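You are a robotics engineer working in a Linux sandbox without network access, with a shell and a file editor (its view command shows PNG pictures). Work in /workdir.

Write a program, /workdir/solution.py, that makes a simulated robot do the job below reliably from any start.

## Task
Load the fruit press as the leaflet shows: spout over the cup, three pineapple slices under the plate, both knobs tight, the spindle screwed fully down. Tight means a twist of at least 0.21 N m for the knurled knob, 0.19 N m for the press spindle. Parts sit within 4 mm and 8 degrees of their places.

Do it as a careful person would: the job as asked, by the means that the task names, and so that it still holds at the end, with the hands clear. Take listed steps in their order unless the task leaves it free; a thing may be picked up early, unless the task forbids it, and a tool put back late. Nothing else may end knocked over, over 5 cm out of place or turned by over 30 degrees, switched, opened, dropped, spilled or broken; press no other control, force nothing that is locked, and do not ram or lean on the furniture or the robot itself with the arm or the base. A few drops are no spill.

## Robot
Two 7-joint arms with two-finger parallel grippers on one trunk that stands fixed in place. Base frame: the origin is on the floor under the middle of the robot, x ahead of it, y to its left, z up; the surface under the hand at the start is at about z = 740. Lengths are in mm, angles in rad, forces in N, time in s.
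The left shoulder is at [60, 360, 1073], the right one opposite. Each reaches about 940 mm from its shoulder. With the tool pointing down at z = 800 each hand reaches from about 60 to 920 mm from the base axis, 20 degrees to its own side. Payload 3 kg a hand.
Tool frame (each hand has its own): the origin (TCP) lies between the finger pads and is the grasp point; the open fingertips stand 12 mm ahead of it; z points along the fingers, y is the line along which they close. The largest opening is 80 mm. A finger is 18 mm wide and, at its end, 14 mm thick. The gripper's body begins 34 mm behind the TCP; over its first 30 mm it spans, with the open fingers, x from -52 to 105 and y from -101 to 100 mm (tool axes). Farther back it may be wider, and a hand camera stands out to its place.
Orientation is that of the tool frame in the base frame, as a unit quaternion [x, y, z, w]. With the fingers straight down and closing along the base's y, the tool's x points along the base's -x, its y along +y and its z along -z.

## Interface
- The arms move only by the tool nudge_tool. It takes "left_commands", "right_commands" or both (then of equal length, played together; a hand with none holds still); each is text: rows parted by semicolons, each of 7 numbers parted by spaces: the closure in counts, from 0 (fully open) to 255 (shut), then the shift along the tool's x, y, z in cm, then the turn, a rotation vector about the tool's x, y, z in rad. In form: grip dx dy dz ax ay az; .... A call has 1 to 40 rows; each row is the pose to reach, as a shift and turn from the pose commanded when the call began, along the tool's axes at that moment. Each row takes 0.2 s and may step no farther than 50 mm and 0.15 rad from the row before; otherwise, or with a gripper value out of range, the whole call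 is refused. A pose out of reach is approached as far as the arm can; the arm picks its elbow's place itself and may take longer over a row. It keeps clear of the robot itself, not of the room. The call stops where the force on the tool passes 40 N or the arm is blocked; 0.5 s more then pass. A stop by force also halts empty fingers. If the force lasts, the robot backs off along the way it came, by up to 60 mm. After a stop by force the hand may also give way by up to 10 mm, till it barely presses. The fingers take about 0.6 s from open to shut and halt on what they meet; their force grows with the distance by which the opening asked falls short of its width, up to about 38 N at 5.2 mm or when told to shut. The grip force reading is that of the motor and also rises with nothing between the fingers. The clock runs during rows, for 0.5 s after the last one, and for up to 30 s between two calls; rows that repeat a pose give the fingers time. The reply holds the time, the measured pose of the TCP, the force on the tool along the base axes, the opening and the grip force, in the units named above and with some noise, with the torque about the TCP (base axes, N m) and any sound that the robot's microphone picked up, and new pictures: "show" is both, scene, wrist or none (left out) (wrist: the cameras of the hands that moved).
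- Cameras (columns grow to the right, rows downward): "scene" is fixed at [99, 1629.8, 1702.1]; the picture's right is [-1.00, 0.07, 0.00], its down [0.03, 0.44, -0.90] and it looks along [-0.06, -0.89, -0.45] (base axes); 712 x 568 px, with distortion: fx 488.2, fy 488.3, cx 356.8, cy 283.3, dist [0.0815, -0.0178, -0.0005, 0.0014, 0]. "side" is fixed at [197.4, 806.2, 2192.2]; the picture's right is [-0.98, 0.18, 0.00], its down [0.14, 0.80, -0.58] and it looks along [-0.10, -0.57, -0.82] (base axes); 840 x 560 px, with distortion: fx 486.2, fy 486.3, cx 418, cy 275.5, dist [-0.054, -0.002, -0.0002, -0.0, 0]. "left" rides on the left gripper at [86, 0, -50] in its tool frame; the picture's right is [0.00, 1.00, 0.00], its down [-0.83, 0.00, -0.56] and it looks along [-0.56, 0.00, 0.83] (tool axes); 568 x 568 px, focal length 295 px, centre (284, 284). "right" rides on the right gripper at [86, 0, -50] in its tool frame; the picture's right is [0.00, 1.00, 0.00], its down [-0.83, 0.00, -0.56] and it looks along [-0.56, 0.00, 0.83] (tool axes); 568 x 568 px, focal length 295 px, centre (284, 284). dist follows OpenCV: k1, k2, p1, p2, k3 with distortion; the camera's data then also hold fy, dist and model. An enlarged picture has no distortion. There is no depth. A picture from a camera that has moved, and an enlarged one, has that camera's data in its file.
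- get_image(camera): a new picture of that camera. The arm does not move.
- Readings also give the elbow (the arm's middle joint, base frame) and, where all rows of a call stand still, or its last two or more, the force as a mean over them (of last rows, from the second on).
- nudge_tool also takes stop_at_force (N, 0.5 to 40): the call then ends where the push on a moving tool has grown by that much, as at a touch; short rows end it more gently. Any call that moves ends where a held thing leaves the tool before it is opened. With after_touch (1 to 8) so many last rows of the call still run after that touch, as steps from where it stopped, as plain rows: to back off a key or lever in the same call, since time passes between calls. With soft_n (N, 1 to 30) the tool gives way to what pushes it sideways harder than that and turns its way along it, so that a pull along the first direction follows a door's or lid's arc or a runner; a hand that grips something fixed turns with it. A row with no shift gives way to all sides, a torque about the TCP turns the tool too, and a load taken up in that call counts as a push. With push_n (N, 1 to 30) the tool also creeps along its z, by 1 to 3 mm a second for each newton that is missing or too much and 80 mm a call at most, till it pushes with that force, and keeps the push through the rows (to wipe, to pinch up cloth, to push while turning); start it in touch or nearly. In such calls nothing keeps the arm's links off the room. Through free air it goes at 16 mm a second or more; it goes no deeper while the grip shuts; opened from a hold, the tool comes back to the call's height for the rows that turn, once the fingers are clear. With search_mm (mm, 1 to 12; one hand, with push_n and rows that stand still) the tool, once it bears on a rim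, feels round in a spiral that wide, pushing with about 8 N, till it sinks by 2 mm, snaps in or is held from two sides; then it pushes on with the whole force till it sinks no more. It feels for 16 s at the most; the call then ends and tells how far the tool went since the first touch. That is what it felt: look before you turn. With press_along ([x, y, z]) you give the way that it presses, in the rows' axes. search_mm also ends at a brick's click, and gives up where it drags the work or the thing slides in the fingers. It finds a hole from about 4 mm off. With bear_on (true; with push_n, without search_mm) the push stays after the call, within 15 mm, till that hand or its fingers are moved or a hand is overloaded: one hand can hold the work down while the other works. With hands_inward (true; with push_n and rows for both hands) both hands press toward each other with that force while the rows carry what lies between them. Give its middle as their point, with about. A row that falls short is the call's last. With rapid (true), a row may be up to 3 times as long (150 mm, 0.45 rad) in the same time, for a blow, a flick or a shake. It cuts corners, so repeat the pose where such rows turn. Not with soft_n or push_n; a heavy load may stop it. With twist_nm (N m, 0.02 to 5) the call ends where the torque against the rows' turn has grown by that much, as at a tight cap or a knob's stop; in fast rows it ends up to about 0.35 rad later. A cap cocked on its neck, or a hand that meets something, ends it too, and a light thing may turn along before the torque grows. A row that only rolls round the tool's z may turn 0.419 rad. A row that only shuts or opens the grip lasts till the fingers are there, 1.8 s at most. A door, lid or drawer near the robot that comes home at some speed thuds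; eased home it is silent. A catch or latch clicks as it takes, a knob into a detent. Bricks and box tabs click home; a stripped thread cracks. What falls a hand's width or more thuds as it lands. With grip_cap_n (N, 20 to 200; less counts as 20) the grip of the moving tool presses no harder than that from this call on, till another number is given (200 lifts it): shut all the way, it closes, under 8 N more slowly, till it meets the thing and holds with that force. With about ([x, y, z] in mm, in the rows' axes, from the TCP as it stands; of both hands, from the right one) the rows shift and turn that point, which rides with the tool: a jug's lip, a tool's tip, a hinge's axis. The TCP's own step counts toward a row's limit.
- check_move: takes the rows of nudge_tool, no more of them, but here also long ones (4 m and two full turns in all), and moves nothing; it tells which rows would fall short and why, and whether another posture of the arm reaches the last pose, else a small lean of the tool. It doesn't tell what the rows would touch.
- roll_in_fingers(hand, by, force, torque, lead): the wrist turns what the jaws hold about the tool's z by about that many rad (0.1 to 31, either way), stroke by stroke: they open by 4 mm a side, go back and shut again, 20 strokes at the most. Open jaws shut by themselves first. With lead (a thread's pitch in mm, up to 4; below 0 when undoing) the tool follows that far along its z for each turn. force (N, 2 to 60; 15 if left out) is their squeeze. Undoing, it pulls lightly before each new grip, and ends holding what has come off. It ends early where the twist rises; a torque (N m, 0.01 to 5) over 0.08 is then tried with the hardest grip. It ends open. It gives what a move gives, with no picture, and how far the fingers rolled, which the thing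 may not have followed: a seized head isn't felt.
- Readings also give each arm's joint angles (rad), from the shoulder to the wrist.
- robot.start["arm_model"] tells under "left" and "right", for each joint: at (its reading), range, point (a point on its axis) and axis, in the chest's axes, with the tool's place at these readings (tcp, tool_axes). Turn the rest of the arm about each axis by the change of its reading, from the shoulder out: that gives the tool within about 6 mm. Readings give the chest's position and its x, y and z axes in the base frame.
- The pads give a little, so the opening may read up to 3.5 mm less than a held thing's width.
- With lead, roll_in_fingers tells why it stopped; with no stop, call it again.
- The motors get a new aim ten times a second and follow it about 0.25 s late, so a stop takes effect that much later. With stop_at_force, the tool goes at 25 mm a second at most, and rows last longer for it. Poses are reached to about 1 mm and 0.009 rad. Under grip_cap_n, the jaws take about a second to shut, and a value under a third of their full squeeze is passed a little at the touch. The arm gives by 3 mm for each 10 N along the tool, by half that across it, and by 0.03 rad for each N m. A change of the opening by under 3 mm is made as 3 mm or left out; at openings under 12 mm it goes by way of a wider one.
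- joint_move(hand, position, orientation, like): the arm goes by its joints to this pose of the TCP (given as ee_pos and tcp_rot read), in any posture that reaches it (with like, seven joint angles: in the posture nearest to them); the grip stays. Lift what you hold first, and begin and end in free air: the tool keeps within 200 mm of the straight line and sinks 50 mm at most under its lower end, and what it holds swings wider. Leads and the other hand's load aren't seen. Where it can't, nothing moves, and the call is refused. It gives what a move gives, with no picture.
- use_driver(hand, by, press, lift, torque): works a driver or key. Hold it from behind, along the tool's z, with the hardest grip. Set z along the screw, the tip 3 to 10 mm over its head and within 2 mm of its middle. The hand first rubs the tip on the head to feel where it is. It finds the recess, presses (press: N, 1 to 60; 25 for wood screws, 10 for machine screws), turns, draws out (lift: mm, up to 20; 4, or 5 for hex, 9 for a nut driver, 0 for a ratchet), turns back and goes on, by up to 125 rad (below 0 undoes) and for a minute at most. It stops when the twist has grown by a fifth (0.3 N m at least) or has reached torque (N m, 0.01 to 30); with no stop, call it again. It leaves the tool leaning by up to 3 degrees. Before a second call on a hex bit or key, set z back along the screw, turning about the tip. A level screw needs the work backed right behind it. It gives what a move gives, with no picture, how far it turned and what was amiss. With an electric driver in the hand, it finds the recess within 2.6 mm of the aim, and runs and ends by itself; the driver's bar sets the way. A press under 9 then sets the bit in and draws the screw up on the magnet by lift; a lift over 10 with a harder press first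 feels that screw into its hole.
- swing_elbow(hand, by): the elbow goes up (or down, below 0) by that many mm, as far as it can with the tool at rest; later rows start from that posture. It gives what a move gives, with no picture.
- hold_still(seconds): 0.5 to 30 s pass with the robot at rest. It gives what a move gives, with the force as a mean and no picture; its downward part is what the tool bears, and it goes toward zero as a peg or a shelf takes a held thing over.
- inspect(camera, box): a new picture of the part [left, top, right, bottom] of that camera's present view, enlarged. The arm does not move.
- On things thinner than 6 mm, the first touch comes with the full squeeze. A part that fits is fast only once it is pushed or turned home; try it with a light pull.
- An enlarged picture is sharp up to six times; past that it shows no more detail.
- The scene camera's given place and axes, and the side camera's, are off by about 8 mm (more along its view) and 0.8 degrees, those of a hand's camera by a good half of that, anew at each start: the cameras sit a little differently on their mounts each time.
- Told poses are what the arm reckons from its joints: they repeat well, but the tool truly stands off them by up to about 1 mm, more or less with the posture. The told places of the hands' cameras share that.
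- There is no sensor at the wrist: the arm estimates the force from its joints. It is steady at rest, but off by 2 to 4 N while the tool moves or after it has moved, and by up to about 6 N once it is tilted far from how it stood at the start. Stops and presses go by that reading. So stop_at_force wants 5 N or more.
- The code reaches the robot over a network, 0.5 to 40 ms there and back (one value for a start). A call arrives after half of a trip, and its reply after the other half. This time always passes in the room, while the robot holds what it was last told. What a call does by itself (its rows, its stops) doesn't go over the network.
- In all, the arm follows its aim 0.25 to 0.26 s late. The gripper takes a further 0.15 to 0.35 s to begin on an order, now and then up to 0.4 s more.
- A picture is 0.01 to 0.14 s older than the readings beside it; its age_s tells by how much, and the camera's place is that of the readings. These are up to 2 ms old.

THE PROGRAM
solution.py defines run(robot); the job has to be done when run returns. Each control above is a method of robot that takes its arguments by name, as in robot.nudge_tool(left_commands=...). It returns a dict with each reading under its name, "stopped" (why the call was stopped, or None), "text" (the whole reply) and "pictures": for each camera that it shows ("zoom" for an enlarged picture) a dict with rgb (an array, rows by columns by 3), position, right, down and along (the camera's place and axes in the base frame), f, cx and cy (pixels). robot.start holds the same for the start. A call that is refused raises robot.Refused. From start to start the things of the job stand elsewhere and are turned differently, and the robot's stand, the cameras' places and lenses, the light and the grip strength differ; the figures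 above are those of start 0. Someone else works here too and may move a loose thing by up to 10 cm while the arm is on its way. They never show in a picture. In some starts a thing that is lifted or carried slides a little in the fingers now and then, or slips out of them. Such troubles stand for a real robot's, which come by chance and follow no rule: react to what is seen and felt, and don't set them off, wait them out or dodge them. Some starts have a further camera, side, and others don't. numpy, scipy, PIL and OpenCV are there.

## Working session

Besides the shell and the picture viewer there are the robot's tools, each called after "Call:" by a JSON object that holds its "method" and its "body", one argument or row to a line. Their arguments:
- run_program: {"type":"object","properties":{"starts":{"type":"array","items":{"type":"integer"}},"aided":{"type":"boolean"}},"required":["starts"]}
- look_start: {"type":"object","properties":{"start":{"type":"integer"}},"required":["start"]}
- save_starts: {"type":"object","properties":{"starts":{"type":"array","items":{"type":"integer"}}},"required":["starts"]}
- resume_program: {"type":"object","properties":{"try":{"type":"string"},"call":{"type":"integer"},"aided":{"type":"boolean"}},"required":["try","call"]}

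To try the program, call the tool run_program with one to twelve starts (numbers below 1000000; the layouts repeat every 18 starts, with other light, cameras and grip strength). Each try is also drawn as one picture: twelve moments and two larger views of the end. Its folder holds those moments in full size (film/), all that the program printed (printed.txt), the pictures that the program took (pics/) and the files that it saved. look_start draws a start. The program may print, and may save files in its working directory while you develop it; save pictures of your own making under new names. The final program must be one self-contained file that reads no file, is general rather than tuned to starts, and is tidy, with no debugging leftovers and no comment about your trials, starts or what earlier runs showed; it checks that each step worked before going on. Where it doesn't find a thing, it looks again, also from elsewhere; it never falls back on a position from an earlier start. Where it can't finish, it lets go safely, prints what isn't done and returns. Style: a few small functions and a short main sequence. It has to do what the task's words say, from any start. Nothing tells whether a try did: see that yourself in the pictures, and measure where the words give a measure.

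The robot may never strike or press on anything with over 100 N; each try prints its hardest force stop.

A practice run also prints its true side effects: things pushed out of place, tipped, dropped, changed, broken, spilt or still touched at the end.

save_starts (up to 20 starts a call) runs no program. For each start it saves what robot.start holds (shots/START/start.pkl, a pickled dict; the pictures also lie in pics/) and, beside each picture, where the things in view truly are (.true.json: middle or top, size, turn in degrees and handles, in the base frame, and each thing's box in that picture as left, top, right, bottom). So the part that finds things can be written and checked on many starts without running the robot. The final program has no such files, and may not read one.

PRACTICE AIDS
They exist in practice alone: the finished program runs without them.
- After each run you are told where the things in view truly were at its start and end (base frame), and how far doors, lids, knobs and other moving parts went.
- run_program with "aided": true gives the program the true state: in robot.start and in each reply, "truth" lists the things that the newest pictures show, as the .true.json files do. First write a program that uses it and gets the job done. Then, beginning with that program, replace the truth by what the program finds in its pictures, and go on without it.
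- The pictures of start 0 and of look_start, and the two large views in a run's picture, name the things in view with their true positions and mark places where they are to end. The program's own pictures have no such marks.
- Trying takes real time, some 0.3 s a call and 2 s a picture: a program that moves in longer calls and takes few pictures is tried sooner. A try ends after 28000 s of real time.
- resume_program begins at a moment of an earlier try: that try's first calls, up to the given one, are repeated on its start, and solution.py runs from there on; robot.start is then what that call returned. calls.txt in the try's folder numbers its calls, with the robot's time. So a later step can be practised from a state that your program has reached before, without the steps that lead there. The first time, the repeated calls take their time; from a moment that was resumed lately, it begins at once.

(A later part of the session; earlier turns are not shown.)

```bash
cd /workdir && cat src/e_job.py
```

```text
# ---------------------------------------------------------------- the bench

# Lookout poses of the left hand (x, y, z, heading, lean); the right hand's are their mirror images.
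LOOKOUTS = [(500, 400, 1060, 0, 20), (620, 420, 1020, -75, 5), (640, 300, 1020, 70, 25), (600, 200, 1040, 20, 38),
            (470, 120, 1000, -10, -12), (660, 60, 1010, -100, 22), (560, 40, 1000, 25, 10)]
MIDDLE, EXTENT = np.array([610., -50, 0]), (280, 650)       # the part of the table that they overlook
STOCK = [(FRAME, 1), (TRAY, 1), (BOARD, 1), (BAR, 1), (SLICE, 3), (PAN, 1), (SLEEVE, 1), (CUP, 1),
         (SPINDLE, 1), (KNOB, 2), (PLATE, 1)]


class Bench:
    """What stands on the table, and how the hands look at it and keep clear of it."""

    def __init__(self, robot):
        self.robot, self.arms = robot, [Arm(robot, 'left'), Arm(robot, 'right')]
        self.things, self.table, self.spots = [], 740, None
        self.room = 8                           # the gap between an open finger and what it is to take

    def all(self, kind):
        return [t for t in self.things if t.kind is kind]

    def besides(self, thing):
        return [t for t in self.things if t is not thing]

    def place(self, seat):
        """The pose of a seat that is given in the frame's axes."""
        return level(self.all(FRAME)[0].pose @ seat)

    def opening(self, thing):
        return min(thing.grip.width + 2 * self.room, 80)

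    def on_frame(self, thing):
        frame, = self.all(FRAME)
        return bool(thing.kind.grips) and np.isfinite(frame.entry(thing.key[None], -Z)[0])

    def rise(self, arm, T, width=80, spare=0):
        """How far the hand at T has to be raised to clear all things; with room to spare, its load too."""
        things = self.besides(arm.load)
        points = np.vstack([np.zeros(3)] + [carry(t.pose, t.kind.points) for t in things])
        movers = [(BODY, T, self.room / 2), (WRIST, shift(arm.wrist(T)), self.room)]
        if width is not None:
            movers.append((hand(round(width)), T, self.room / 5))
        if spare and arm.load:
            movers.append((arm.load.kind, T @ inv(arm.hold), 0))
        need = 0
        for kind, pose, margin in movers:
            own = carry(pose, kind.points)
            gap = min(entry(things, own + 1000 * Z, -Z, margin + spare).min(),
                      Thing(kind, pose).entry(points - 1000 * Z, Z, margin + spare).min())
            need = max(need, 1000 - gap, self.table + margin + spare - own[:, 2].min())
        return need

    def cleared(self, arm, T, width=80, spare=0):
        return shift(0, 0, self.rise(arm, T, width, spare)) @ T

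    def make_way(self, arm):
        for other in self.arms:
            if other is not arm and norm((other.aim - other.park)[:3, 3]) > 30:
                self.cross(other, other.park)

    def reaches(self, arm, *poses):
        self.make_way(arm)
        return arm.reaches(*poses)

    def cross(self, arm, T):
        """Go up, across at a height that is free, and down to T."""
        height = max(arm.aim[2, 3], T[2, 3])
        height += max(self.rise(arm, at_height(P, height), arm.width, 14) for P in [arm.aim, *arm.path([T], 35, 15)])
        corners = [at_height(P, height) for P in (arm.aim, T) if P[2, 3] < height - 1]
        arm.go(*[P for P in corners for _ in range(2)], T)

    def travel(self, arm, T):
        self.make_way(arm)
        self.cross(arm, T)

    def above(self, arm, T):
        """Come to stand straight over T, no lower than the hand is now."""
        self.travel(arm, at_height(T, arm.aim[2, 3]))
        if norm((arm.pose - T)[:2, 3]) > 1:
            arm.go(at_height(T, arm.aim[2, 3]))
        if norm((arm.pose - T)[:2, 3]) > 2.5:
            arm.go(shift(0, 0, 30) @ T, step=5, stop_at_force=8)

    def survey(self):
        views = []
        for arm in self.arms:
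            arm.open_to(80)
            for x, y, z, heading, lean in LOOKOUTS:
                T = shift(x, y * arm.sign, z) @ turn(Z, heading * arm.sign) @ turn(Y, lean) @ DOWN
                if self.reaches(arm, T):
                    self.travel(arm, T)
                    views.append(arm.look())
        return views

    def take_stock(self):
        views = self.survey()
        places = calibrate(views)
        self.table = np.median(places[abs(places[:, 2] - self.table) < 8, 2])
        self.things = leaflet(places, self.table)
        self.spots = bare_spots(views, MIDDLE - 50 * X + self.table * Z)
        for kind, count in STOCK:
            rests = kind.rests[:{KNOB: 4, PLATE: 2}.get(kind, 1)]
            found = search(kind, views, self.things, MIDDLE + self.table * Z, EXTENT, rests, count)
            found += [Thing(kind, shift(MIDDLE + self.table * Z)) for _ in range(count - len(found))]
            for thing in found:
                thing.settle()
                if kind is FRAME and thing.score > kind.least:
                    self.table = thing.pose[2, 3]
                if kind in (TRAY, BOARD):
                    thing.pose = at_height(thing.pose, self.table)
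                    fit(thing, views, self.things, LYING, around=8)
                log(' stock', said(thing))  # dev
            self.things += [t for t in found if kind not in (TRAY, BOARD) or t.score > kind.least]
        frame, = self.all(FRAME)
        self.locate(frame)
        for thing in self.besides(frame):
            thing.pose = shift(0, 0, frame.pose[2, 3] - self.table) @ thing.pose
        self.table = frame.pose[2, 3]

    def views_of(self, thing, distance):
        """Pictures of the thing from two sides, by the hand that sees it best."""
        points, options = carry(thing.pose, thing.kind.points[::3]), []
        for heading, lean in itertools.product(range(0, 360, 30), (-10, 10, 35)):
            T = shift(thing.key) @ turn(Z, heading) @ turn(Y, lean) @ DOWN @ shift(0, 0, -distance)
            ways = unit(carry(T, CAMERA) - points)
            hidden = np.isfinite(entry(self.besides(thing), points, ways, -.4))[np.isinf(thing.entry(points, ways, -.4))]
            options += [(arm.strain(T) / 2 + 12 * hidden.mean(), arm, T, unit(ways.mean(0))) for arm in self.arms]
        views = []
        while options and len(views) < 2:
            options.sort(key=lambda option: option[0])
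            cost, arm, T, way = options.pop(0)
            if np.isfinite(cost) and self.reaches(arm, T := self.cleared(arm, T, spare=16)):
                if arm.grip:
                    arm.open_to(80)
                self.travel(arm, T)
                views.append(arm.look())
                options = [(c + norm(rotvec(inv(T) @ P)) / 90, a, P, w) for c, a, P, w in options if a is arm and w @ way < .92]
        return views

    def track(self, thing, views, reach, seat=None):
        """Follow the thing in the pictures, searching round its last place if it isn't plainly there."""
        kind, others = thing.kind, self.besides(thing)
        found = [Thing(kind, level(thing.pose, kind.key) if kind is FRAME else thing.pose)]
        fit(found[0], views, others, around=5)
        if seat is not None:
            found.append(Thing(kind, seat))
            found[1].score = fit(found[1], views, others, LYING, (1.5, 1, 1), around=5) + .1
        doubtful = max(t.score for t in found) < kind.least + .12
        if doubtful or kind is KNOB and not self.on_frame(thing):
            middle = MIDDLE if reach is EXTENT else thing.key * [1, 1, 0]
            found += search(kind, views, others, middle + self.table * Z, reach if doubtful else 10, kind.rests)
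        best = max(found, key=lambda t: t.score)
        log('  track', said(best), 'moved', best.key - thing.key, 'scores', [round(float(t.score), 2) for t in found])  # dev
        thing.score = best.score
        if best.score < kind.least:
            return False
        if kind is FRAME:
            for rider in [t for t in self.things if self.on_frame(t) and all(t is not arm.load for arm in self.arms)]:
                rider.pose = level(best.pose, kind.key) @ inv(level(thing.pose, kind.key)) @ rider.pose
        thing.pose = best.pose
        return True

    def locate(self, thing, seat=None):
        """Find the thing from close by; where it is missing, look from farther off, then over the whole table."""
        misses = 0
        for _ in range(8):
            views = self.survey() if misses == 2 else self.views_of(thing, (80 + thing.kind.size, 220)[misses])
            likely = None
            if seat is not None and self.on_frame(thing) and self.track(*self.all(FRAME), views, 120):
                likely = self.place(seat)
            before = thing.key
            if self.track(thing, views, (120, 220, EXTENT)[misses], likely):
                thing.settle()
                if not misses and norm(thing.key - before) < 20:
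                    return
                misses = 0
            elif (misses := misses + 1) > 2:
                break
        raise Failed("can't find the " + thing.kind.name)

    def sight(self, arm, T):
        """Two pictures from either side of T: seen thus, the camera's errors are alike at every grasp and seat."""
        sides = [T @ shift(0, 32 * side, 0) for side in BOTH]
        height = max(self.cleared(arm, P, arm.width, 16)[2, 3] for P in (T, *sides))
        views = []
        for P in sorted(sides, key=lambda P: norm((P - arm.aim)[:3, 3])):
            self.travel(arm, at_height(P, height))
            views.append(arm.look())
        return views


# ---------------------------------------------------------------- planning

def holds(kind, grip, leans):
    """The tool's poses in a thing's frame."""
    ways = {PAN: (90, 270), BAR: (0, 180)}.get(kind, range(0, 360, 15))
    return np.array([shift(grip.point) @ turn(Z, way) @ turn(Y, lean) @ DOWN for way in ways for lean in leans])


def easiest(bench, thing, arms, options, goals):
    """The least awkward arm, hold and goal with which the thing can be taken and put down, if there are any."""
    kind, held, known = thing.kind, arms[0].load is thing, {}

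    def checked(arm, T, width, slack):
        key = arm, width, *np.round(T.ravel(), 1)
        if key not in known:
            P = bench.cleared(arm, T, width)
            known[key] = P if P[2, 3] - T[2, 3] <= slack and bench.reaches(arm, shift(0, 0, 30) @ P, P) else None
        return known[key]

    costs = np.array([arm.strain(goals[:, None] @ options) + (0 if held else arm.strain(thing.pose @ options)) for arm in arms])
    costs += 2 * (1 + options[:, 2, 2]) + 8 * (kind is PAN) * (options[:, 1, 0] > 0)
    slack = thing.grip.slack * (1.3 - bench.room / 10)
    for index in np.argsort(costs, axis=None)[:(costs < 30).sum()]:
        a, g, h = np.unravel_index(index, costs.shape)
        arm = arms[a]
        grasp = arm.pose if held else checked(arm, thing.pose @ options[h], bench.opening(thing), slack)
        if grasp is not None:
            hold, load, arm.load = inv(thing.pose) @ grasp, arm.load, thing
            end = checked(arm, goals[g] @ hold, thing.grip.width + 7, 4 if kind is SLICE else 1.5)
            arm.load = load
            if end is not None:
                log('  plan', arm.side, 'cost %.1f' % costs[a, g, h], 'room', bench.room, 'w', thing.grip.width, 'pick', arm.angles(grasp), 'put', arm.angles(end), len(known))  # dev
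                return arm, hold, goals[g]


def plan(bench, thing, goals, grips, leans):
    """How to bring the thing to one of the goals, with as much room round the hand as there is."""
    carrier = [arm for arm in bench.arms if arm.load is thing]
    for bench.room, thing.grip in itertools.product((8, 5, 3), [thing.grip] if carrier else grips):
        options = carrier[0].hold[None] if carrier else holds(thing.kind, thing.grip, leans)
        if way := easiest(bench, thing, carrier or bench.arms, options, np.array(goals)):
            return way
    log('  no plan')  # dev


def plan_aside(bench, thing):
    """A plan to put the thing on a bare spot in easy reach of both hands, as nearly upright as can be."""
    kind = thing.kind
    spots = bench.spots[bench.spots[:, 3] > min(kind.size + 25, bench.spots[:, 3].max() - 1)]
    points = np.vstack([carry(t.pose, t.kind.points[::5]) for t in bench.besides(thing)])
    room = np.minimum(spots[:, 3], norm(spots[:, None, :2] - points[:, :2], axis=2).min(1)).clip(0, kind.size + 90)
    spot = spots[(room - .15 * norm(spots[:, :2] - [480, -100], axis=1)).argmax()]
    for rest in sorted(lean for lean, _ in kind.rests):
        goals = []
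        for lean in (rest, rest + 20) if kind is KNOB else (rest,):
            for heading in range(-60, 61, 15) if lean > 45 else range(0, 360, 15):
                T = turn(Z, heading) @ turn(Y, lean) @ shift(-kind.middle)
                goals.append(shift(spot[:2], bench.table - carry(T, kind.points)[:, 2].min()) @ T)
        if way := plan(bench, thing, goals, kind.grips, range(-180, 180, 10)):
            return way
    raise Failed('there is no way to take or put down the ' + kind.name)


def plan_seat(bench, thing, goal):
    """A plan to seat the thing, in a hold that suits its fit and lets the camera see it go in."""
    goals = [goal @ turn(Z, a) for a in range(0, 1 if thing.kind.period else 360, 15)]
    leans = {KNOB: range(-20, 21, 10), SPINDLE: range(-50, 1, 10)}.get(thing.kind, range(-40, 41, 10))
    return plan(bench, thing, goals, thing.kind.grips[:1], leans)


# ---------------------------------------------------------------- handling

def reach_round(bench, arm, thing, hold):
    """Bring the open fingers down round the thing."""
    width, before = bench.opening(thing), thing.key
    views = bench.sight(arm, shift(0, 0, 55) @ thing.pose @ hold)
    seen = Thing(thing.kind, thing.pose)
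    fit(seen, views, bench.besides(thing), FLAT, around=5)
    log('  sight', said(seen), 'moved', seen.key - before)  # dev
    if seen.score < thing.kind.least - .1 or norm(seen.key - before) > 5:
        raise Retry('it is not where it was')
    thing.pose = seen.pose if thing.kind.period else shift(seen.key - before) @ thing.pose
    grasp = bench.cleared(arm, thing.pose @ hold, width)
    arm.open_to(width)
    bench.above(arm, grasp)
    if arm.lower(grasp, 5) > 2.5 or norm((arm.pose - grasp)[:3, 3]) > 4:
        raise Retry('something is in the way')


def pick(bench, arm, thing, hold):
    reach_round(bench, arm, thing, hold)
    arm.open_to(0, grip_cap_n=20 if thing.kind is SLICE else 200)
    log('  grip', arm.width)  # dev
    if abs(arm.width - thing.grip.width) > 4:
        raise Retry('the fingers missed it')
    place = carry(inv(arm.pose), carry(thing.pose, thing.grip.point)) * [1, 0, 1]
    arm.load, arm.hold = thing, shift(thing.grip.point) @ at_origin(hold) @ shift(-place)
    arm.seeming = inv(arm.pose) @ in_fingers(arm, arm.look(), arm.pose @ inv(arm.hold), (0,)).pose
    arm.lift(40)


def at_origin(T):
    return shift(-T[:3, 3]) @ T


def in_fingers(arm, view, pose, drops):
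    """The load as the picture has it, free to have slid down and swung between the fingers."""
    found = [Thing(arm.load.kind, shift(0, 0, -drop) @ pose) for drop in drops]
    for t in found:
        fit(t, [view], [], (4, .5, 4, 1, 8, .5), (4, 3, 2, 1.4, 1, 1), axes=arm.pose[:3, :3])
    return max(found, key=lambda t: t.score)


def check_hold(arm, view):
    """See whether the load has moved in the fingers since it was taken."""
    if arm.lost():
        raise Retry('it slipped out')
    same = Thing(arm.load.kind, arm.pose @ arm.seeming)
    best = in_fingers(arm, view, same.pose, (0, 4, 8))
    fit(same, [view], [], (.2,) * 6, (1, 1))
    log('  hold same %.2f best %.2f' % (same.score, best.score), 'moved', delta(arm, best, same), 'bias', delta(arm, same, arm.load)[[0, 2, 4]], 'w', arm.width, said(arm.load))  # dev
    if best.score > same.score + .06:
        arm.load.pose = best.pose @ inv(arm.seeming) @ inv(arm.hold)
        arm.seeming, arm.hold = inv(arm.pose) @ best.pose, inv(arm.load.pose) @ arm.pose


def let_go(arm):
    thing, arm.load = arm.load, None
    arm.open_to(thing.grip.width + 7)
    arm.lift(45)


def set_down(bench, arm, goal):
    bench.travel(arm, bench.cleared(arm, shift(0, 0, 30) @ goal @ arm.hold, arm.width, 16))
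    check_hold(arm, arm.look())
    arm.lower(bench.cleared(arm, goal @ arm.hold, arm.load.grip.width + 7), 2.5)
    let_go(arm)


def put(bench, arm, seat):
    """Lower the load into its seat, given in the frame's axes."""
    thing, (frame,), (sleeve,) = arm.load, bench.all(FRAME), bench.all(SLEEVE)
    for _ in range(3):
        views = bench.sight(arm, shift(0, 0, 35) @ bench.place(seat) @ arm.hold)
        check_hold(arm, views[-1])
        in_view = views[-1].shows(carry(frame.pose, FRAME.points), [thing]).mean() > .1
        if in_view and not bench.track(frame, views, 120):
            raise Retry('the press is not where it was')
        goal = bench.place(seat)
        if thing.kind in (SLICE, PLATE) and fit(sleeve, views, bench.things, FLAT) > SLEEVE.least:
            log('  guide', said(sleeve), sleeve.key[:2] - goal[:2, 3])  # dev
            goal[:2, 3] = sleeve.key[:2]
        T = bench.cleared(arm, goal @ arm.hold, thing.grip.width + 7)
        bench.above(arm, T)
        arm.lower(shift(0, 0, 30) @ T, 5)
        short = arm.lower(shift(0, 0, -1) @ T, 2) - 1
        if short > 3 and not arm.lost() and thing.kind is not SLICE:
            down = (-arm.aim[2, :3]).round(4).tolist()
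            reply = bench.robot.nudge_tool(**arm.rows([arm.aim] * 3), push_n=10, search_mm=3, press_along=down)
            arm.read(reply)
            log('  search', reply['text'][:400])  # dev
            short = arm.pose[2, 3] - T[2, 3]
        log('  put short %.1f' % short, 'off', (arm.pose - T)[:2, 3])  # dev
        if arm.lost():
            raise Retry('it slipped out')
        if short <= 3:
            return let_go(arm)
        arm.lift(45)
    raise Retry("it doesn't go in")


def recover(bench):
    """Bring the hands into a clear state: empty, open and raised."""
    for arm in bench.arms:
        if arm.load:
            arm.read(bench.robot.hold_still(seconds=1.5), arm.aim)
            if arm.lost():
                arm.load = None
        if arm.load:
            set_down(bench, arm, plan_aside(bench, arm.load)[2])
        elif arm.grip:
            arm.open_to(max(80 - arm.grip / 255 * 80, arm.width + 7))
            arm.lift(45)


def from_above(bench, point, width):
    """The arm and pose for working straight down at that point, if there are any."""
    poses = np.array([shift(point) @ turn(Z, way) @ DOWN for way in range(0, 360, 15)])
    for cost, a, i in sorted((c, a, i) for a, arm in enumerate(bench.arms) for i, c in enumerate(arm.strain(poses))):
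        arm = bench.arms[a]
        if np.isfinite(cost) and bench.rise(arm, poses[i], width) < 1 and bench.reaches(arm, poses[i]):
            return arm, poses[i]


def centre_slice(bench, thing, seat):
    """Drag a slice that lies to one side of the sleeve to the middle, with the shut fingertips."""
    for _ in range(3):
        by = (bench.place(seat) - thing.pose)[:3, 3] * [1, 1, 0]
        way = norm(by) > 2.5 and from_above(bench, thing.key + by / 2 + 12 * Z, None)
        if not way:
            return
        arm, T = way
        bench.travel(arm, bench.cleared(arm, shift(-by / 2) @ T, arm.width, 16))
        arm.open_to(0, grip_cap_n=20)
        arm.lower(shift(6 * Z - by / 2) @ T, 5)
        arm.move(shift(-3 * Z - by / 2) @ T, step=1.5, stop_at_force=5)
        arm.move(shift(by) @ arm.pose, step=1)
        arm.lift(70)
        thing.pose = shift(by) @ thing.pose
        bench.locate(thing, seat)


def seated(bench, thing, seat):
    off = inv(bench.place(seat)) @ thing.pose
    miss = carry(off, thing.kind.key) - thing.kind.key
    turned = norm(rotvec(off)) if thing.kind.period else tilt(off)
    log('  seat', thing.kind.name, miss, '%.1f' % turned)  # dev
    across, height, degrees = {SLICE: (8, 5, 12), KNOB: (2.5, 3, 12), SPINDLE: (9, 3, 7)}.get(thing.kind, (3, 3, 5))
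    return norm(miss[:2]) < across and abs(miss[2]) < height and turned < degrees


def attempts(bench, name, step):
    """Repeat a step, clearing up after each mishap, till it tells that it is done."""
    tidy = True
    for _ in range(10):
        try:
            if not tidy:
                recover(bench)
            tidy = True
            if bench.all(FRAME)[0].score < FRAME.least:
                bench.locate(*bench.all(FRAME))
            if step():
                return
        except Retry as why:
            print('%s: %s; trying again' % (name, why))
            log('RETRY', name, why)  # dev
            tidy = False
    raise Failed('the %s is not in place' % name)


def install(bench, thing, seat):
    """Get the thing into its seat, by way of the table where it has to be turned over or change hands."""
    kind, (frame,) = thing.kind, bench.all(FRAME)
    release = at_height(seat, 122) if kind is SLICE else seat
    log('INSTALL', kind.name)  # dev

    def step():
        bench.locate(thing, seat)
        if seated(bench, thing, seat):
            if kind is SLICE:
                centre_slice(bench, thing, seat)
            return True
        direct = plan_seat(bench, thing, bench.place(release))
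        arm, hold, goal = direct or plan_aside(bench, thing)
        local = inv(frame.pose) @ goal
        pick(bench, arm, thing, hold)
        if direct:
            put(bench, arm, local)
            thing.pose = bench.place(seat)
        else:
            set_down(bench, arm, goal)

    attempts(bench, kind.name, step)


def tighten(bench, thing, seat, lead):
    """Screw a part that stands on its thread down to its seat, till the twist rises."""
    kind, tight = thing.kind, []
    log('TIGHTEN', kind.name)  # dev

    def step():
        if tight:
            bench.locate(thing, seat)
            if seated(bench, thing, seat):
                return True
        thing.pose, thing.grip, bench.room = level(thing.pose, kind.key), kind.grips[0], 6
        way = from_above(bench, carry(thing.pose, thing.grip.point) + 3 * Z, bench.opening(thing))
        if not way:
            raise Failed('no hand reaches down on the ' + kind.name)
        arm, T = way
        reach_round(bench, arm, thing, inv(thing.pose) @ T)
        arm.open_to(0, grip_cap_n=200)
        for torque, by in [(.3, 20)] * 5 + [(.42, 2)]:
            if torque > .3 or not tight:
                before = arm.pose[2, 3]
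                reply = bench.robot.roll_in_fingers(hand=arm.side, by=by, lead=lead, torque=torque)
                stopped = arm.read(reply)
                log('  roll', torque, stopped, reply.get('fingers rolled'), reply.get('strokes'), arm.pose[:3, 3], arm.width)  # dev
                thing.pose = shift(0, 0, arm.pose[2, 3] - before) @ thing.pose
                tight.extend([stopped] * ('torque' in (stopped or '')))
        arm.grip = round(255 * (1 - arm.width / 80))
        arm.lift(45)

    attempts(bench, kind.name, step)


def load_press(bench, todo):
    bench.take_stock()
    frame, = bench.all(FRAME)
    by_distance = lambda kind: sorted(bench.all(kind), key=lambda t: norm(t.key - frame.key))
    for kind, seat in (CUP, shift(0, -92, 12)), (PAN, shift(0, 0, 56)), (SLEEVE, shift(0, 0, 60)):
        install(bench, *bench.all(kind), seat)
        todo.pop(0)
    for layer, thing in enumerate(by_distance(SLICE)):
        install(bench, thing, shift(0, 0, 64 + 17 * layer))
    todo.pop(0)
    for kind, seat in (PLATE, shift(0, 0, 115)), (BAR, shift(0, 0, 152)):
        install(bench, *bench.all(kind), seat)
        todo.pop(0)
    for side, thing in zip(BOTH, by_distance(KNOB)):
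        install(bench, thing, shift(68 * side, 0, 173))
        tighten(bench, thing, shift(68 * side, 0, 166), 1.25)
    todo.pop(0)
    install(bench, *bench.all(SPINDLE), shift(0, 0, 150))
    tighten(bench, *bench.all(SPINDLE), shift(0, 0, 139), 2)
    todo.pop(0)


def run(robot):
    bench, todo = Bench(robot), ['cup', 'pan', 'sleeve', 'slices', 'plate', 'crossbar', 'knobs', 'spindle']
    dev_start(robot, bench)  # dev
    try:
        load_press(bench, todo)
    except (Failed, Retry, robot.Refused) as why:
        print('Stopped: %s. Not done: %s.' % (why, ', '.join(todo)))
        log('FAILED', why)  # dev
        recover(bench)
    bench.make_way(None)
    log('END')  # dev
```

```bash
cd /workdir && cat src/c_vision.py src/f_dev.py build.sh dev/lg.sh dev/ed.py; ls; ls tries 2>/dev/null | tail -5
```

```text
# ---------------------------------------------------------------- seeing

HUES = {'red': (0, 14, .4), 'wood': (31, 11, .25), 'yellow': (50, 12, .3), 'green': (135, 40, .12)}
# How far a fit may shift a thing (mm) and turn it (degrees).
LYING, FLAT, FREE = (5, 5, .1, .1, .1, 5), (5, 5, 5, .1, .1, 5), (5, 5, 5, 8, 8, 8)


class View:
    """A hand camera's picture."""

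    def __init__(self, arm, picture):
        self.arm, self.rgb, self.f = arm, picture['rgb'], picture['f']
        self.centre = np.array([picture['cx'], picture['cy']]) - .5
        self.told = shift(carry(arm.pose, CAMERA))
        axes = np.c_[picture['right'], picture['down'], picture['along']]
        self.told[:3, :3] = Rotation.from_matrix(axes).as_matrix()
        self.tool, self.width, self.cache = arm.pose, arm.width, {}

    @property
    def pose(self):
        return self.told @ self.arm.mount

    def pixels(self, points):
        q = carry(inv(self.pose), points)
        return q[..., :2] / np.maximum(q[..., 2:], 1) * self.f + self.centre

    def scale(self, point):
        """Pixels to the mm at that point."""
        return self.f / max(carry(inv(self.pose), point)[2], 1)

    def shows(self, points, things=()):
        if 'clear' not in self.cache:
            self.cache['clear'] = np.ones(self.rgb.shape[:2], np.float32)
            for prism in hand(round(self.width)).solids:
                outline = cv2.convexHull(np.int32(self.pixels(carry(self.tool, prism.points))))
                cv2.fillConvexPoly(self.cache['clear'], outline, 0)
        seen = sample(self.cache['clear'], self.pixels(points))[:, 0] > .99
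        ways = self.pose[:3, 3] - points[seen]
        seen[seen] = entry(things, points[seen], unit(ways), -.4) > norm(ways, axis=1)
        return seen

    def edges(self, thing, others, most=2000):
        """Some of the thing's visible edge points, the edges' normals in the picture, and their lengths."""
        kind, eye = thing.kind, carry(inv(thing.pose), self.pose[:3, 3])
        rows = np.vstack([np.c_[kind.points, kind.tangents], *[p.sides(eye) for p in kind.solids]])
        rows = rows[::len(rows) // most + 1]
        points, tangents = carry(thing.pose, rows[:, :3]), rows[:, 3:] @ thing.pose[:3, :3].T
        seen = self.shows(points, [thing, *others])
        along = self.pixels(points[seen] + tangents[seen]) - self.pixels(points[seen])
        return points[seen], unit(along)[:, ::-1] * [1, -1], norm(along, axis=1)

    def field(self, blur):
        """Strength of the edges by direction (as doubled angles), from 0 to 1, at that blur in pixels."""
        level = max(round(2 * np.log2(blur)), 0)
        if level not in self.cache:
            blur = 2 ** (level / 2)
            image = cv2.GaussianBlur(np.sqrt(np.float32(self.rgb) + 10), (0, 0), .8 * blur)
            gx, gy = (cv2.Sobel(image, -1, *d, ksize=1) * blur for d in ((1, 0), (0, 1)))
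            xx, yy, xy = (gx * gx).sum(2), (gy * gy).sum(2), (gx * gy).sum(2)
            floor = .03 + 2 * np.median((xx + yy)[::4, ::4])
            self.cache[level] = np.dstack([xx - yy, 2 * xy]) / (xx + yy + floor)[..., None]
        return self.cache[level]

    def mask(self, colour):
        if colour not in self.cache:
            flat = self.rgb[::4, ::4].reshape(-1, 3) + 1.
            grey = np.median(flat[np.ptp(flat, axis=1) <= .25 * flat.max(1)], 0)
            image = cv2.GaussianBlur(np.float32(self.rgb / grey), (0, 0), 1)
            hue, depth, light = cv2.split(cv2.cvtColor(image, cv2.COLOR_RGB2HSV))
            if colour == 'dark':
                self.cache[colour] = np.float32((light < .7) & (depth < .4))
            else:
                middle, spread, least = HUES[colour]
                self.cache[colour] = np.float32((abs((hue - middle + 180) % 360 - 180) < spread) & (depth > least))
        return self.cache[colour]


def sample(image, pixels):
    flat = np.float32(pixels).reshape(-1, 1, 2)
    parts = [cv2.remap(image, flat[i:i + 30000], None, cv2.INTER_LINEAR) for i in range(0, len(flat), 30000)]
    return np.vstack(parts).reshape(*pixels.shape[:-1], -1)


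def scores(thing, views, others, offsets=np.zeros((1, 3)), blur=.6, most=2000):
    """How well the pictures bear out the thing's edges, for each offset of it."""
    total, count = np.zeros(len(offsets)), thing.kind.size * min(most / len(thing.kind.points), 1)
    for view in views:
        points, normals, lengths = view.edges(thing, others, most)
        if len(points):
            scale, (nx, ny) = view.scale(thing.key), normals.T
            found = sample(view.field(blur * scale), view.pixels(points + offsets[:, None]))
            total += (found[..., 0] * (nx * nx - ny * ny) + found[..., 1] * 2 * nx * ny) @ lengths / scale
            count += lengths.sum() / scale
    return total / count


def edge_rows(view, thing, others, reach):
    """For each edge point: how it moves with the thing, how far off the picture has it, and how clearly."""
    points, normals, _ = view.edges(thing, others)
    if not len(points):
        return np.zeros((0, 8))
    scale = view.scale(thing.key)
    reach, blur = max(reach * scale, 1.5), max(reach * scale / 4, .7)
    steps = np.linspace(-reach, reach, 17)
    spots = view.pixels(points)[:, None] + steps[:, None] * normals[:, None]
    image = cv2.GaussianBlur(np.float32(view.rgb) ** .75, (0, 0), blur)
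    half = blur * .7 * normals[:, None]
    slope = norm(sample(image, spots + half) - sample(image, spots - half), axis=2)
    left, mid, right = slope[:, :-2], slope[:, 1:-1], slope[:, 2:]
    merit = ((mid >= left) & (mid > right)) * mid / (mid + 4) * np.exp(-(steps[1:-1] / reach) ** 2)
    best = np.arange(len(points)), merit.argmax(1)
    between = ((left - right) / np.minimum(left + right - 2 * mid, -1e-6))[best].clip(-1, 1) * reach / 16
    moves = np.stack([((view.pixels(points + d) - view.pixels(points)) * normals).sum(1) for d in np.eye(3)], 1)
    turns = np.radians(np.cross(points - thing.key, moves))
    weight = merit[best] / max(1, .4 * scale) ** 2
    off = steps[1:-1][best[1]] + between
    return np.c_[moves, turns, off, weight / (1 + (2.5 * off / reach) ** 2)]


def fit(thing, views, others, loose=FREE, reaches=(3, 2, 1.4, 1, 1), around=0, axes=np.eye(3)):
    """Move the thing onto its edges in the pictures, after trying places that far around; gives its score."""
    others = [t for t in others if t is not thing]
    if around:
        offsets = grid(np.zeros(3), around, max(around / 10, 1))
        thing.pose = shift(offsets[scores(thing, views, others, offsets, max(around / 14, .7), 300).argmax()]) @ thing.pose
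    axes = np.kron(np.eye(2), axes)
    moved, stiff = np.zeros(6), axes * 4 / np.square(loose) @ axes.T
    for reach in reaches:
        rows = np.vstack([np.zeros(8)] + [edge_rows(view, thing, others, reach) for view in views])
        J, off, weight = rows[:, :6], rows[:, 6], rows[:, 7]
        step = np.linalg.solve(J.T * weight @ J + stiff, J.T * weight @ off - stiff @ moved)
        thing.pose = shift(thing.key + step[:3]) @ turn(step[3:], 1) @ shift(-thing.key) @ thing.pose
        moved += step
    thing.score = scores(thing, views, others)[0]
    return thing.score


def grid(middle, reach, step):
    xs, ys = (np.arange(-(r // step), r // step + 1) * step for r in np.broadcast_to(reach, 2))
    return middle + np.stack(np.meshgrid(xs, ys, [0.]), -1).reshape(-1, 3)


def nearest(views, point, count=4):
    return sorted((v for v in views if v.shows(point[None])[0]), key=lambda v: -v.scale(point))[:count]


def coloured(views, points, kind):
    """Whether the pictures show the kind's colour round these points."""
    votes, seen = np.zeros((2, len(points)))
    for view in views:
        shown, size = view.shows(points), int(min(kind.size, 50) * view.f / (view.pose[2, 3] - points[0, 2]) / 2) + 1
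        votes += shown * sample(cv2.blur(view.mask(kind.colour), (size, size)), view.pixels(points))[:, 0]
        seen += shown
    return votes > np.maximum(.3 * seen, min(len(views) / 3, 1))


def guesses(kind, views, others, spots, rest, step):
    """The best poses, with their scores, for a kind of thing in that resting state on each patch of the spots."""
    lean, height = rest
    if kind.colour:
        spots = spots[coloured(views, spots + height * Z, kind)]
    headings = range(0, 360, 20 if kind is KNOB else 60 if lean < 20 else 12) if lean % 180 else \
        range(0, kind.period, 10) if kind.period and kind is not PAN else [0]
    patches = np.unique(spots[:, :2] // (40 * step), axis=0, return_inverse=True)[1]
    for patch in np.unique(patches):
        here = spots[patches == patch]
        centre = here.mean(0)
        close = nearest(views, centre + height * Z)
        for heading in headings:
            pose = shift(centre + height * Z) @ turn(Z, heading) @ turn(Y, lean) @ shift(-kind.key)
            values = scores(Thing(kind, pose), close, [], here - centre, .7 * step, 100)
            for _ in range(3):
                best = values.argmax()
                yield values[best], Thing(kind, shift(here[best] - centre) @ pose)
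                values[norm(here - here[best], axis=1) < kind.size] = -1


def home_in(thing, views, others, step, turns):
    """Shift and turn a rough guess on the table, in ever finer steps, to where it scores best."""
    for level in (1, 2, 4):
        offsets = grid(np.zeros(3), step / level, step / level / 2)
        poses = [shift(thing.key) @ turn(Z, a) @ shift(-thing.key) @ thing.pose for a in turns]
        values = np.array([scores(Thing(thing.kind, T), views, others, offsets, max(step / level / 2, 1), 150) for T in poses])
        best, offset = np.unravel_index(values.argmax(), values.shape)
        thing.pose, turns = shift(offsets[offset]) @ poses[best], np.array([-2.5, 0, 2.5]) / level


def search(kind, views, others, middle, reach, rests, count=1):
    """The best matches for a kind of thing that rests within reach of a place on the table."""
    step = np.clip(kind.size / 12, 2.5, 9)
    spots = grid(middle, reach, step)
    flats = [t for t in others if t.kind in (TRAY, BOARD) or t.kind is FRAME and len(rests) > 1]
    flats = [t for t in flats if t.kind.colour != kind.colour or len(rests) > 1]
    for flat in flats:
        spots[flat.entry(spots, Z) < 1, 2] = middle[2] + flat.kind.solids[0].high
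    spots = spots[entry([t for t in others if t not in flats], spots + 2 * Z, Z) > 9]
    found = [guess for rest in rests for guess in guesses(kind, views, others, spots, rest, step)]
    found, tried = [thing for _, thing in sorted(found, key=lambda f: -f[0])], []
    while found and len(tried) < 4 + 3 * count:
        thing = found[0]
        found = [t for t in found if norm(t.key - thing.key) > kind.size / 2 or angle(t, thing) > 30]
        close = nearest(views, thing.key, 5)
        home_in(thing, close, others, step, range(0, 360, 10) if kind is PAN else (-5, 0, 5))
        fit(thing, close, others, FREE, (4, 3, 2, 2, 1.5, 1))
        tried.append(thing)
        if kind is BAR:
            tried.append(Thing(kind, thing.pose @ turn(Z, 180)))
            fit(tried[-1], close, others)
    chosen = []
    for thing in sorted(tried, key=lambda t: -t.score):
        if all(norm(thing.key - t.key) > kind.size for t in chosen + others if t.kind is kind):
            chosen.append(thing)
    return chosen[:count]


def angle(a, b):
    """How differently two things of a kind are turned, as far as it can be seen."""
    between = inv(a.pose) @ b.pose
    return norm(rotvec(between)) if a.kind.period else tilt(between)


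def matches(views):
    """Features that two of the pictures share: the pictures' numbers and the rays in the camera's axes."""
    sift, features, pairs = cv2.SIFT_create(1500, contrastThreshold=.015, enable_precise_upscale=True), [], []
    for view in views:
        keys, marks = sift.detectAndCompute(cv2.cvtColor(view.rgb, cv2.COLOR_RGB2GRAY), None)
        features.append((np.array([[*(k.pt - view.centre) / view.f, 1] for k in keys]), marks))
    for i, j in itertools.combinations(range(len(views)), 2):
        for a, b in cv2.BFMatcher().knnMatch(features[i][1], features[j][1], k=2):
            rays = features[i][0][a.queryIdx], features[j][0][a.trainIdx]
            if a.distance < .72 * b.distance and norm(rays[0] - rays[1]) > .06:
                pairs.append((i, j, *rays))
    return map(np.array, zip(*pairs))


def pad_corner(views, side):
    """The outer corner of an open finger's black pad: a view, the corner's place, and its pixel there."""
    image = cv2.GaussianBlur(np.float32(np.median([v.rgb for v in views], 0)) ** .75, (0, 0), .7)
    view, steps = views[0], np.arange(-3.5, 3.5, .1)
    known = seen = np.array([8.8, 49.2 * side, 9.6])
    for across, along in [(side * Y, -Z), (Z, -side * Y)] * 2:
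        spots = carry(view.tool, seen + steps[:, None, None] * across + np.arange(2, 7)[:, None] * along)
        rise = np.gradient(sample(image, view.pixels(spots)).mean((1, 2))).clip(0)
        seen = seen + across * np.average(steps, weights=rise ** 4 + 1e-12)
    return view, carry(view.tool, known), view.pixels(carry(view.tool, seen))


def calibrate(views):
    """Find how the hand cameras sit on their mounts, from the fingers and from features that they see
    from several poses. Gives the features' places."""
    i, j, first, second = matches(views)
    arms, corners = list(dict.fromkeys(view.arm for view in views)), []

    def rays(x):
        for arm, m in zip(arms, x.reshape(-1, 6)):
            arm.mount = shift(m[:3] * 3) @ turn(m[3:], .4)
        T = np.array([view.pose for view in views])
        a, b = np.einsum('nij,nj->ni', T[i, :3, :3], first), np.einsum('nij,nj->ni', T[j, :3, :3], second)
        return T[i, :3, 3], T[j, :3, 3] - T[i, :3, 3], a, b

    def misses(x):
        _, base, a, b = rays(x)
        na, nb = np.cross(base, a), np.cross(base, b)
        pads = [np.tile(view.pixels(place) - pixel, 100) for view, place, pixel in corners]
        return np.hstack([views[0].f * (na * b).sum(1) / np.sqrt((na * na + nb * nb).sum(1)), *pads, .3 * x])

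    x = np.zeros(6 * len(arms))
    for scale in (3, 1, 1, .4):
        x = least_squares(misses, x, loss='cauchy', f_scale=scale).x
        start, base, a, b = rays(x)
        if scale <= 1:
            corners = [pad_corner([v for v in views if v.arm is arm], side) for arm in arms for side in BOTH]
    across = np.cross(a, b)
    places = start + a * ((np.cross(base, b) * across).sum(1) / (across * across).sum(1))[:, None]
    return places[(abs(misses(x)[:len(i)]) < 1) & (norm(across, axis=1) > .15)]


def leaflet(places, table):
    """The leaflet on its stand, as a slab through the features that lie in one leaning plane."""
    places, best = places[(places[:, 2] > table + 15) & (places[:, 2] < table + 400)], []
    for a, b, c in np.random.default_rng(0).choice(places, (2000 * (len(places) > 0), 3)):
        normal = unit(np.cross(b - a, c - a))
        members = places[abs((places - a) @ normal) < 4]
        if .3 < abs(normal[2]) < .8 and len(members) > len(best):
            best = members
    if len(best) < 40:
        return []
    middle = np.median(best, 0)
    normal = np.linalg.svd(best - middle, full_matrices=False)[2][2]
    normal *= np.sign(normal[2])
    pose = shift(middle) @ turn(Z, bearing(normal)) @ turn(Y, np.degrees(np.arccos(normal[2])))
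    local = carry(inv(pose), best)
    low, high = np.percentile(local[:, 1], (2, 98))
    spare = max((420 - high + low) / 2, 0) + 20
    foot = (table - middle[2]) / pose[2, 0]
    return [Thing(Kind('leaflet', [block(-40, 4, (foot - 340, foot), (low - spare, high + spare))]), pose)]


def bare_spots(views, middle):
    """Places on the table with no edges round them in any picture, and the room that each has."""
    spots = grid(middle, (300, 600), 10)
    busy, seen = np.ones((2, len(spots)))
    for view in views:
        shown = view.shows(spots)
        busy += shown * norm(sample(view.field(2), view.pixels(spots)), axis=1)
        seen += shown
    room = 10 * cv2.distanceTransform(np.pad(np.uint8(busy < .5 * seen).reshape(121, 61), 1), cv2.DIST_L2, 5)
    return np.c_[spots, room[1:-1, 1:-1].ravel()]


import pickle, time  # dev
DEV = {}  # dev
np.set_printoptions(precision=1, suppress=True, linewidth=200)  # dev
def dev_start(robot, bench):  # dev
    DEV.update(bench=bench, t=0, n=0, truth=[], t0=time.time())  # dev
    class Spy:  # dev
        def __getattr__(s, name):  # dev
            f = getattr(robot, name)  # dev
            if name in ('start', 'Refused'): return f  # dev
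            def g(**k):  # dev
                DEV['n'] += 1  # dev
                r = f(**k)  # dev
                DEV['t'] = r.get('time', DEV['t']); DEV['truth'] = r.get('truth') or DEV['truth']  # dev
                if r.get('stopped') or r.get('sound'): open('texts.txt', 'a').write('%d %s\n' % (DEV['n'], r['text']))  # dev
                return r  # dev
            return g  # dev
    bench.robot = Spy()  # dev
    for a in bench.arms: a.robot = bench.robot  # dev
def log(*a):  # dev
    print('%4d %4.0f' % (DEV.get('n', 0), DEV.get('t', 0)), *a, file=open('log.txt', 'a') if 'n' in DEV else None)  # dev
def said(t):  # dev
    s = '%s %.2f %s t%.1f' % (t.kind.name, t.score, t.key, tilt(t.pose))  # dev
    m = carry(t.pose, t.kind.middle)  # dev
    tr = [x for x in DEV.get('truth', []) if t.kind.name in x['name']]  # dev
    if tr:  # dev
        x = min(tr, key=lambda x: norm(m - x['centre']))  # dev
        s += ' [err %s t%d]' % (m - x['centre'], x['tilt'])  # dev
    return s  # dev
def delta(arm, a, b):  # dev
    R = arm.pose[:3, :3]  # dev
    return np.r_[(a.key - b.key) @ R, rotvec(a.pose @ inv(b.pose)) @ R]  # dev
def keep(v):  # dev
    b = DEV['bench']  # dev
    pickle.dump(dict(n=DEV['n'], side=v.arm.side, pose=v.tool, width=v.width, told=v.told, f=v.f, centre=v.centre, mount=v.arm.mount, table=b.table, truth=DEV['truth'],  # dev
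        load=b.things.index(v.arm.load) if v.arm.load else None, things=[(t.kind.name, t.pose) for t in b.things]), open('views.pkl', 'ab'))  # dev
#!/bin/sh
# build.sh [final]
cd /workdir
if [ "$1" = final ]; then cat src/[a-e]_*.py | grep -v '# dev$' > solution.py; else cat src/[a-f]_*.py > solution.py; fi
python3 -c "import solution" && wc -l solution.py
#!/bin/sh
# lg.sh run from to
awk -v a=${2:-0} -v b=${3:-99999} '$1>=a && $1<=b' /workdir/runs/$1/log.txt | sed 's/np.float64//g; s/  */ /g; s/\[ /[/g; s/ \]/]/g; s/stopped in row [0-9]* ([a-z]* hand)://; s/; the commanded pose now lies on the row.s line, as far along as the tool got//; s/the force on the tool changed by as much as was asked/FORCE/' | cut -c1-${W:-170}
def sub(path, a, b, n=1):
    path='/workdir/src/'+path
    s=open(path).read(); assert s.count(a)==n,(path,a,s.count(a)); open(path,'w').write(s.replace(a,b))
def between(path, a, z, b):
    path='/workdir/src/'+path
    s=open(path).read(); assert s.count(a)==1,(path,a,s.count(a)); i=s.index(a); j=s.index(z,i) if z else len(s); open(path,'w').write(s[:i]+b+s[j:])
build.sh
dev
pics
runs
shots
solution.py
src
start0
summ.py
```

```bash
cd /workdir && cat summ.py; ls runs | tail -12; ls runs/017* | head -30
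```

```text
import json,glob,pickle,sys
for s in map(int,sys.argv[1:]):
    st=pickle.load(open(f'shots/{s}/start.pkl','rb'))
    print('==',s,list(st['pictures']),st['left_ee_pos'],st['right_ee_pos'],st['chest position'],st['chest axes'][0])
    T=json.load(open(f'shots/{s}/pics/000_scene.true.json'))['things']
    for t in T:
        print('  %-20s'%t['name'],t['centre'],t['size'],t['yaw'],t['tilt'],t['foot_top_z'],{k:v for k,v in t.items() if k not in('name','centre','size','yaw','tilt','foot_top_z','box')} or '')
015_start6
015_start7
015_start8
015_start9
016_start0
016_start1
016_start4
017_start0
017_start1
017_start14
017_start4
017_start7
runs/017_start0:
calls.txt
film
film.png
log.txt
pics
printed.txt
reach.txt
solution.py
texts.txt
views.pkl

runs/017_start1:
calls.txt
film
film.png
log.txt
pics
printed.txt
reach.txt
solution.py
texts.txt
views.pkl

runs/017_start14:
calls.txt
film
film.png
log.txt
pics
```

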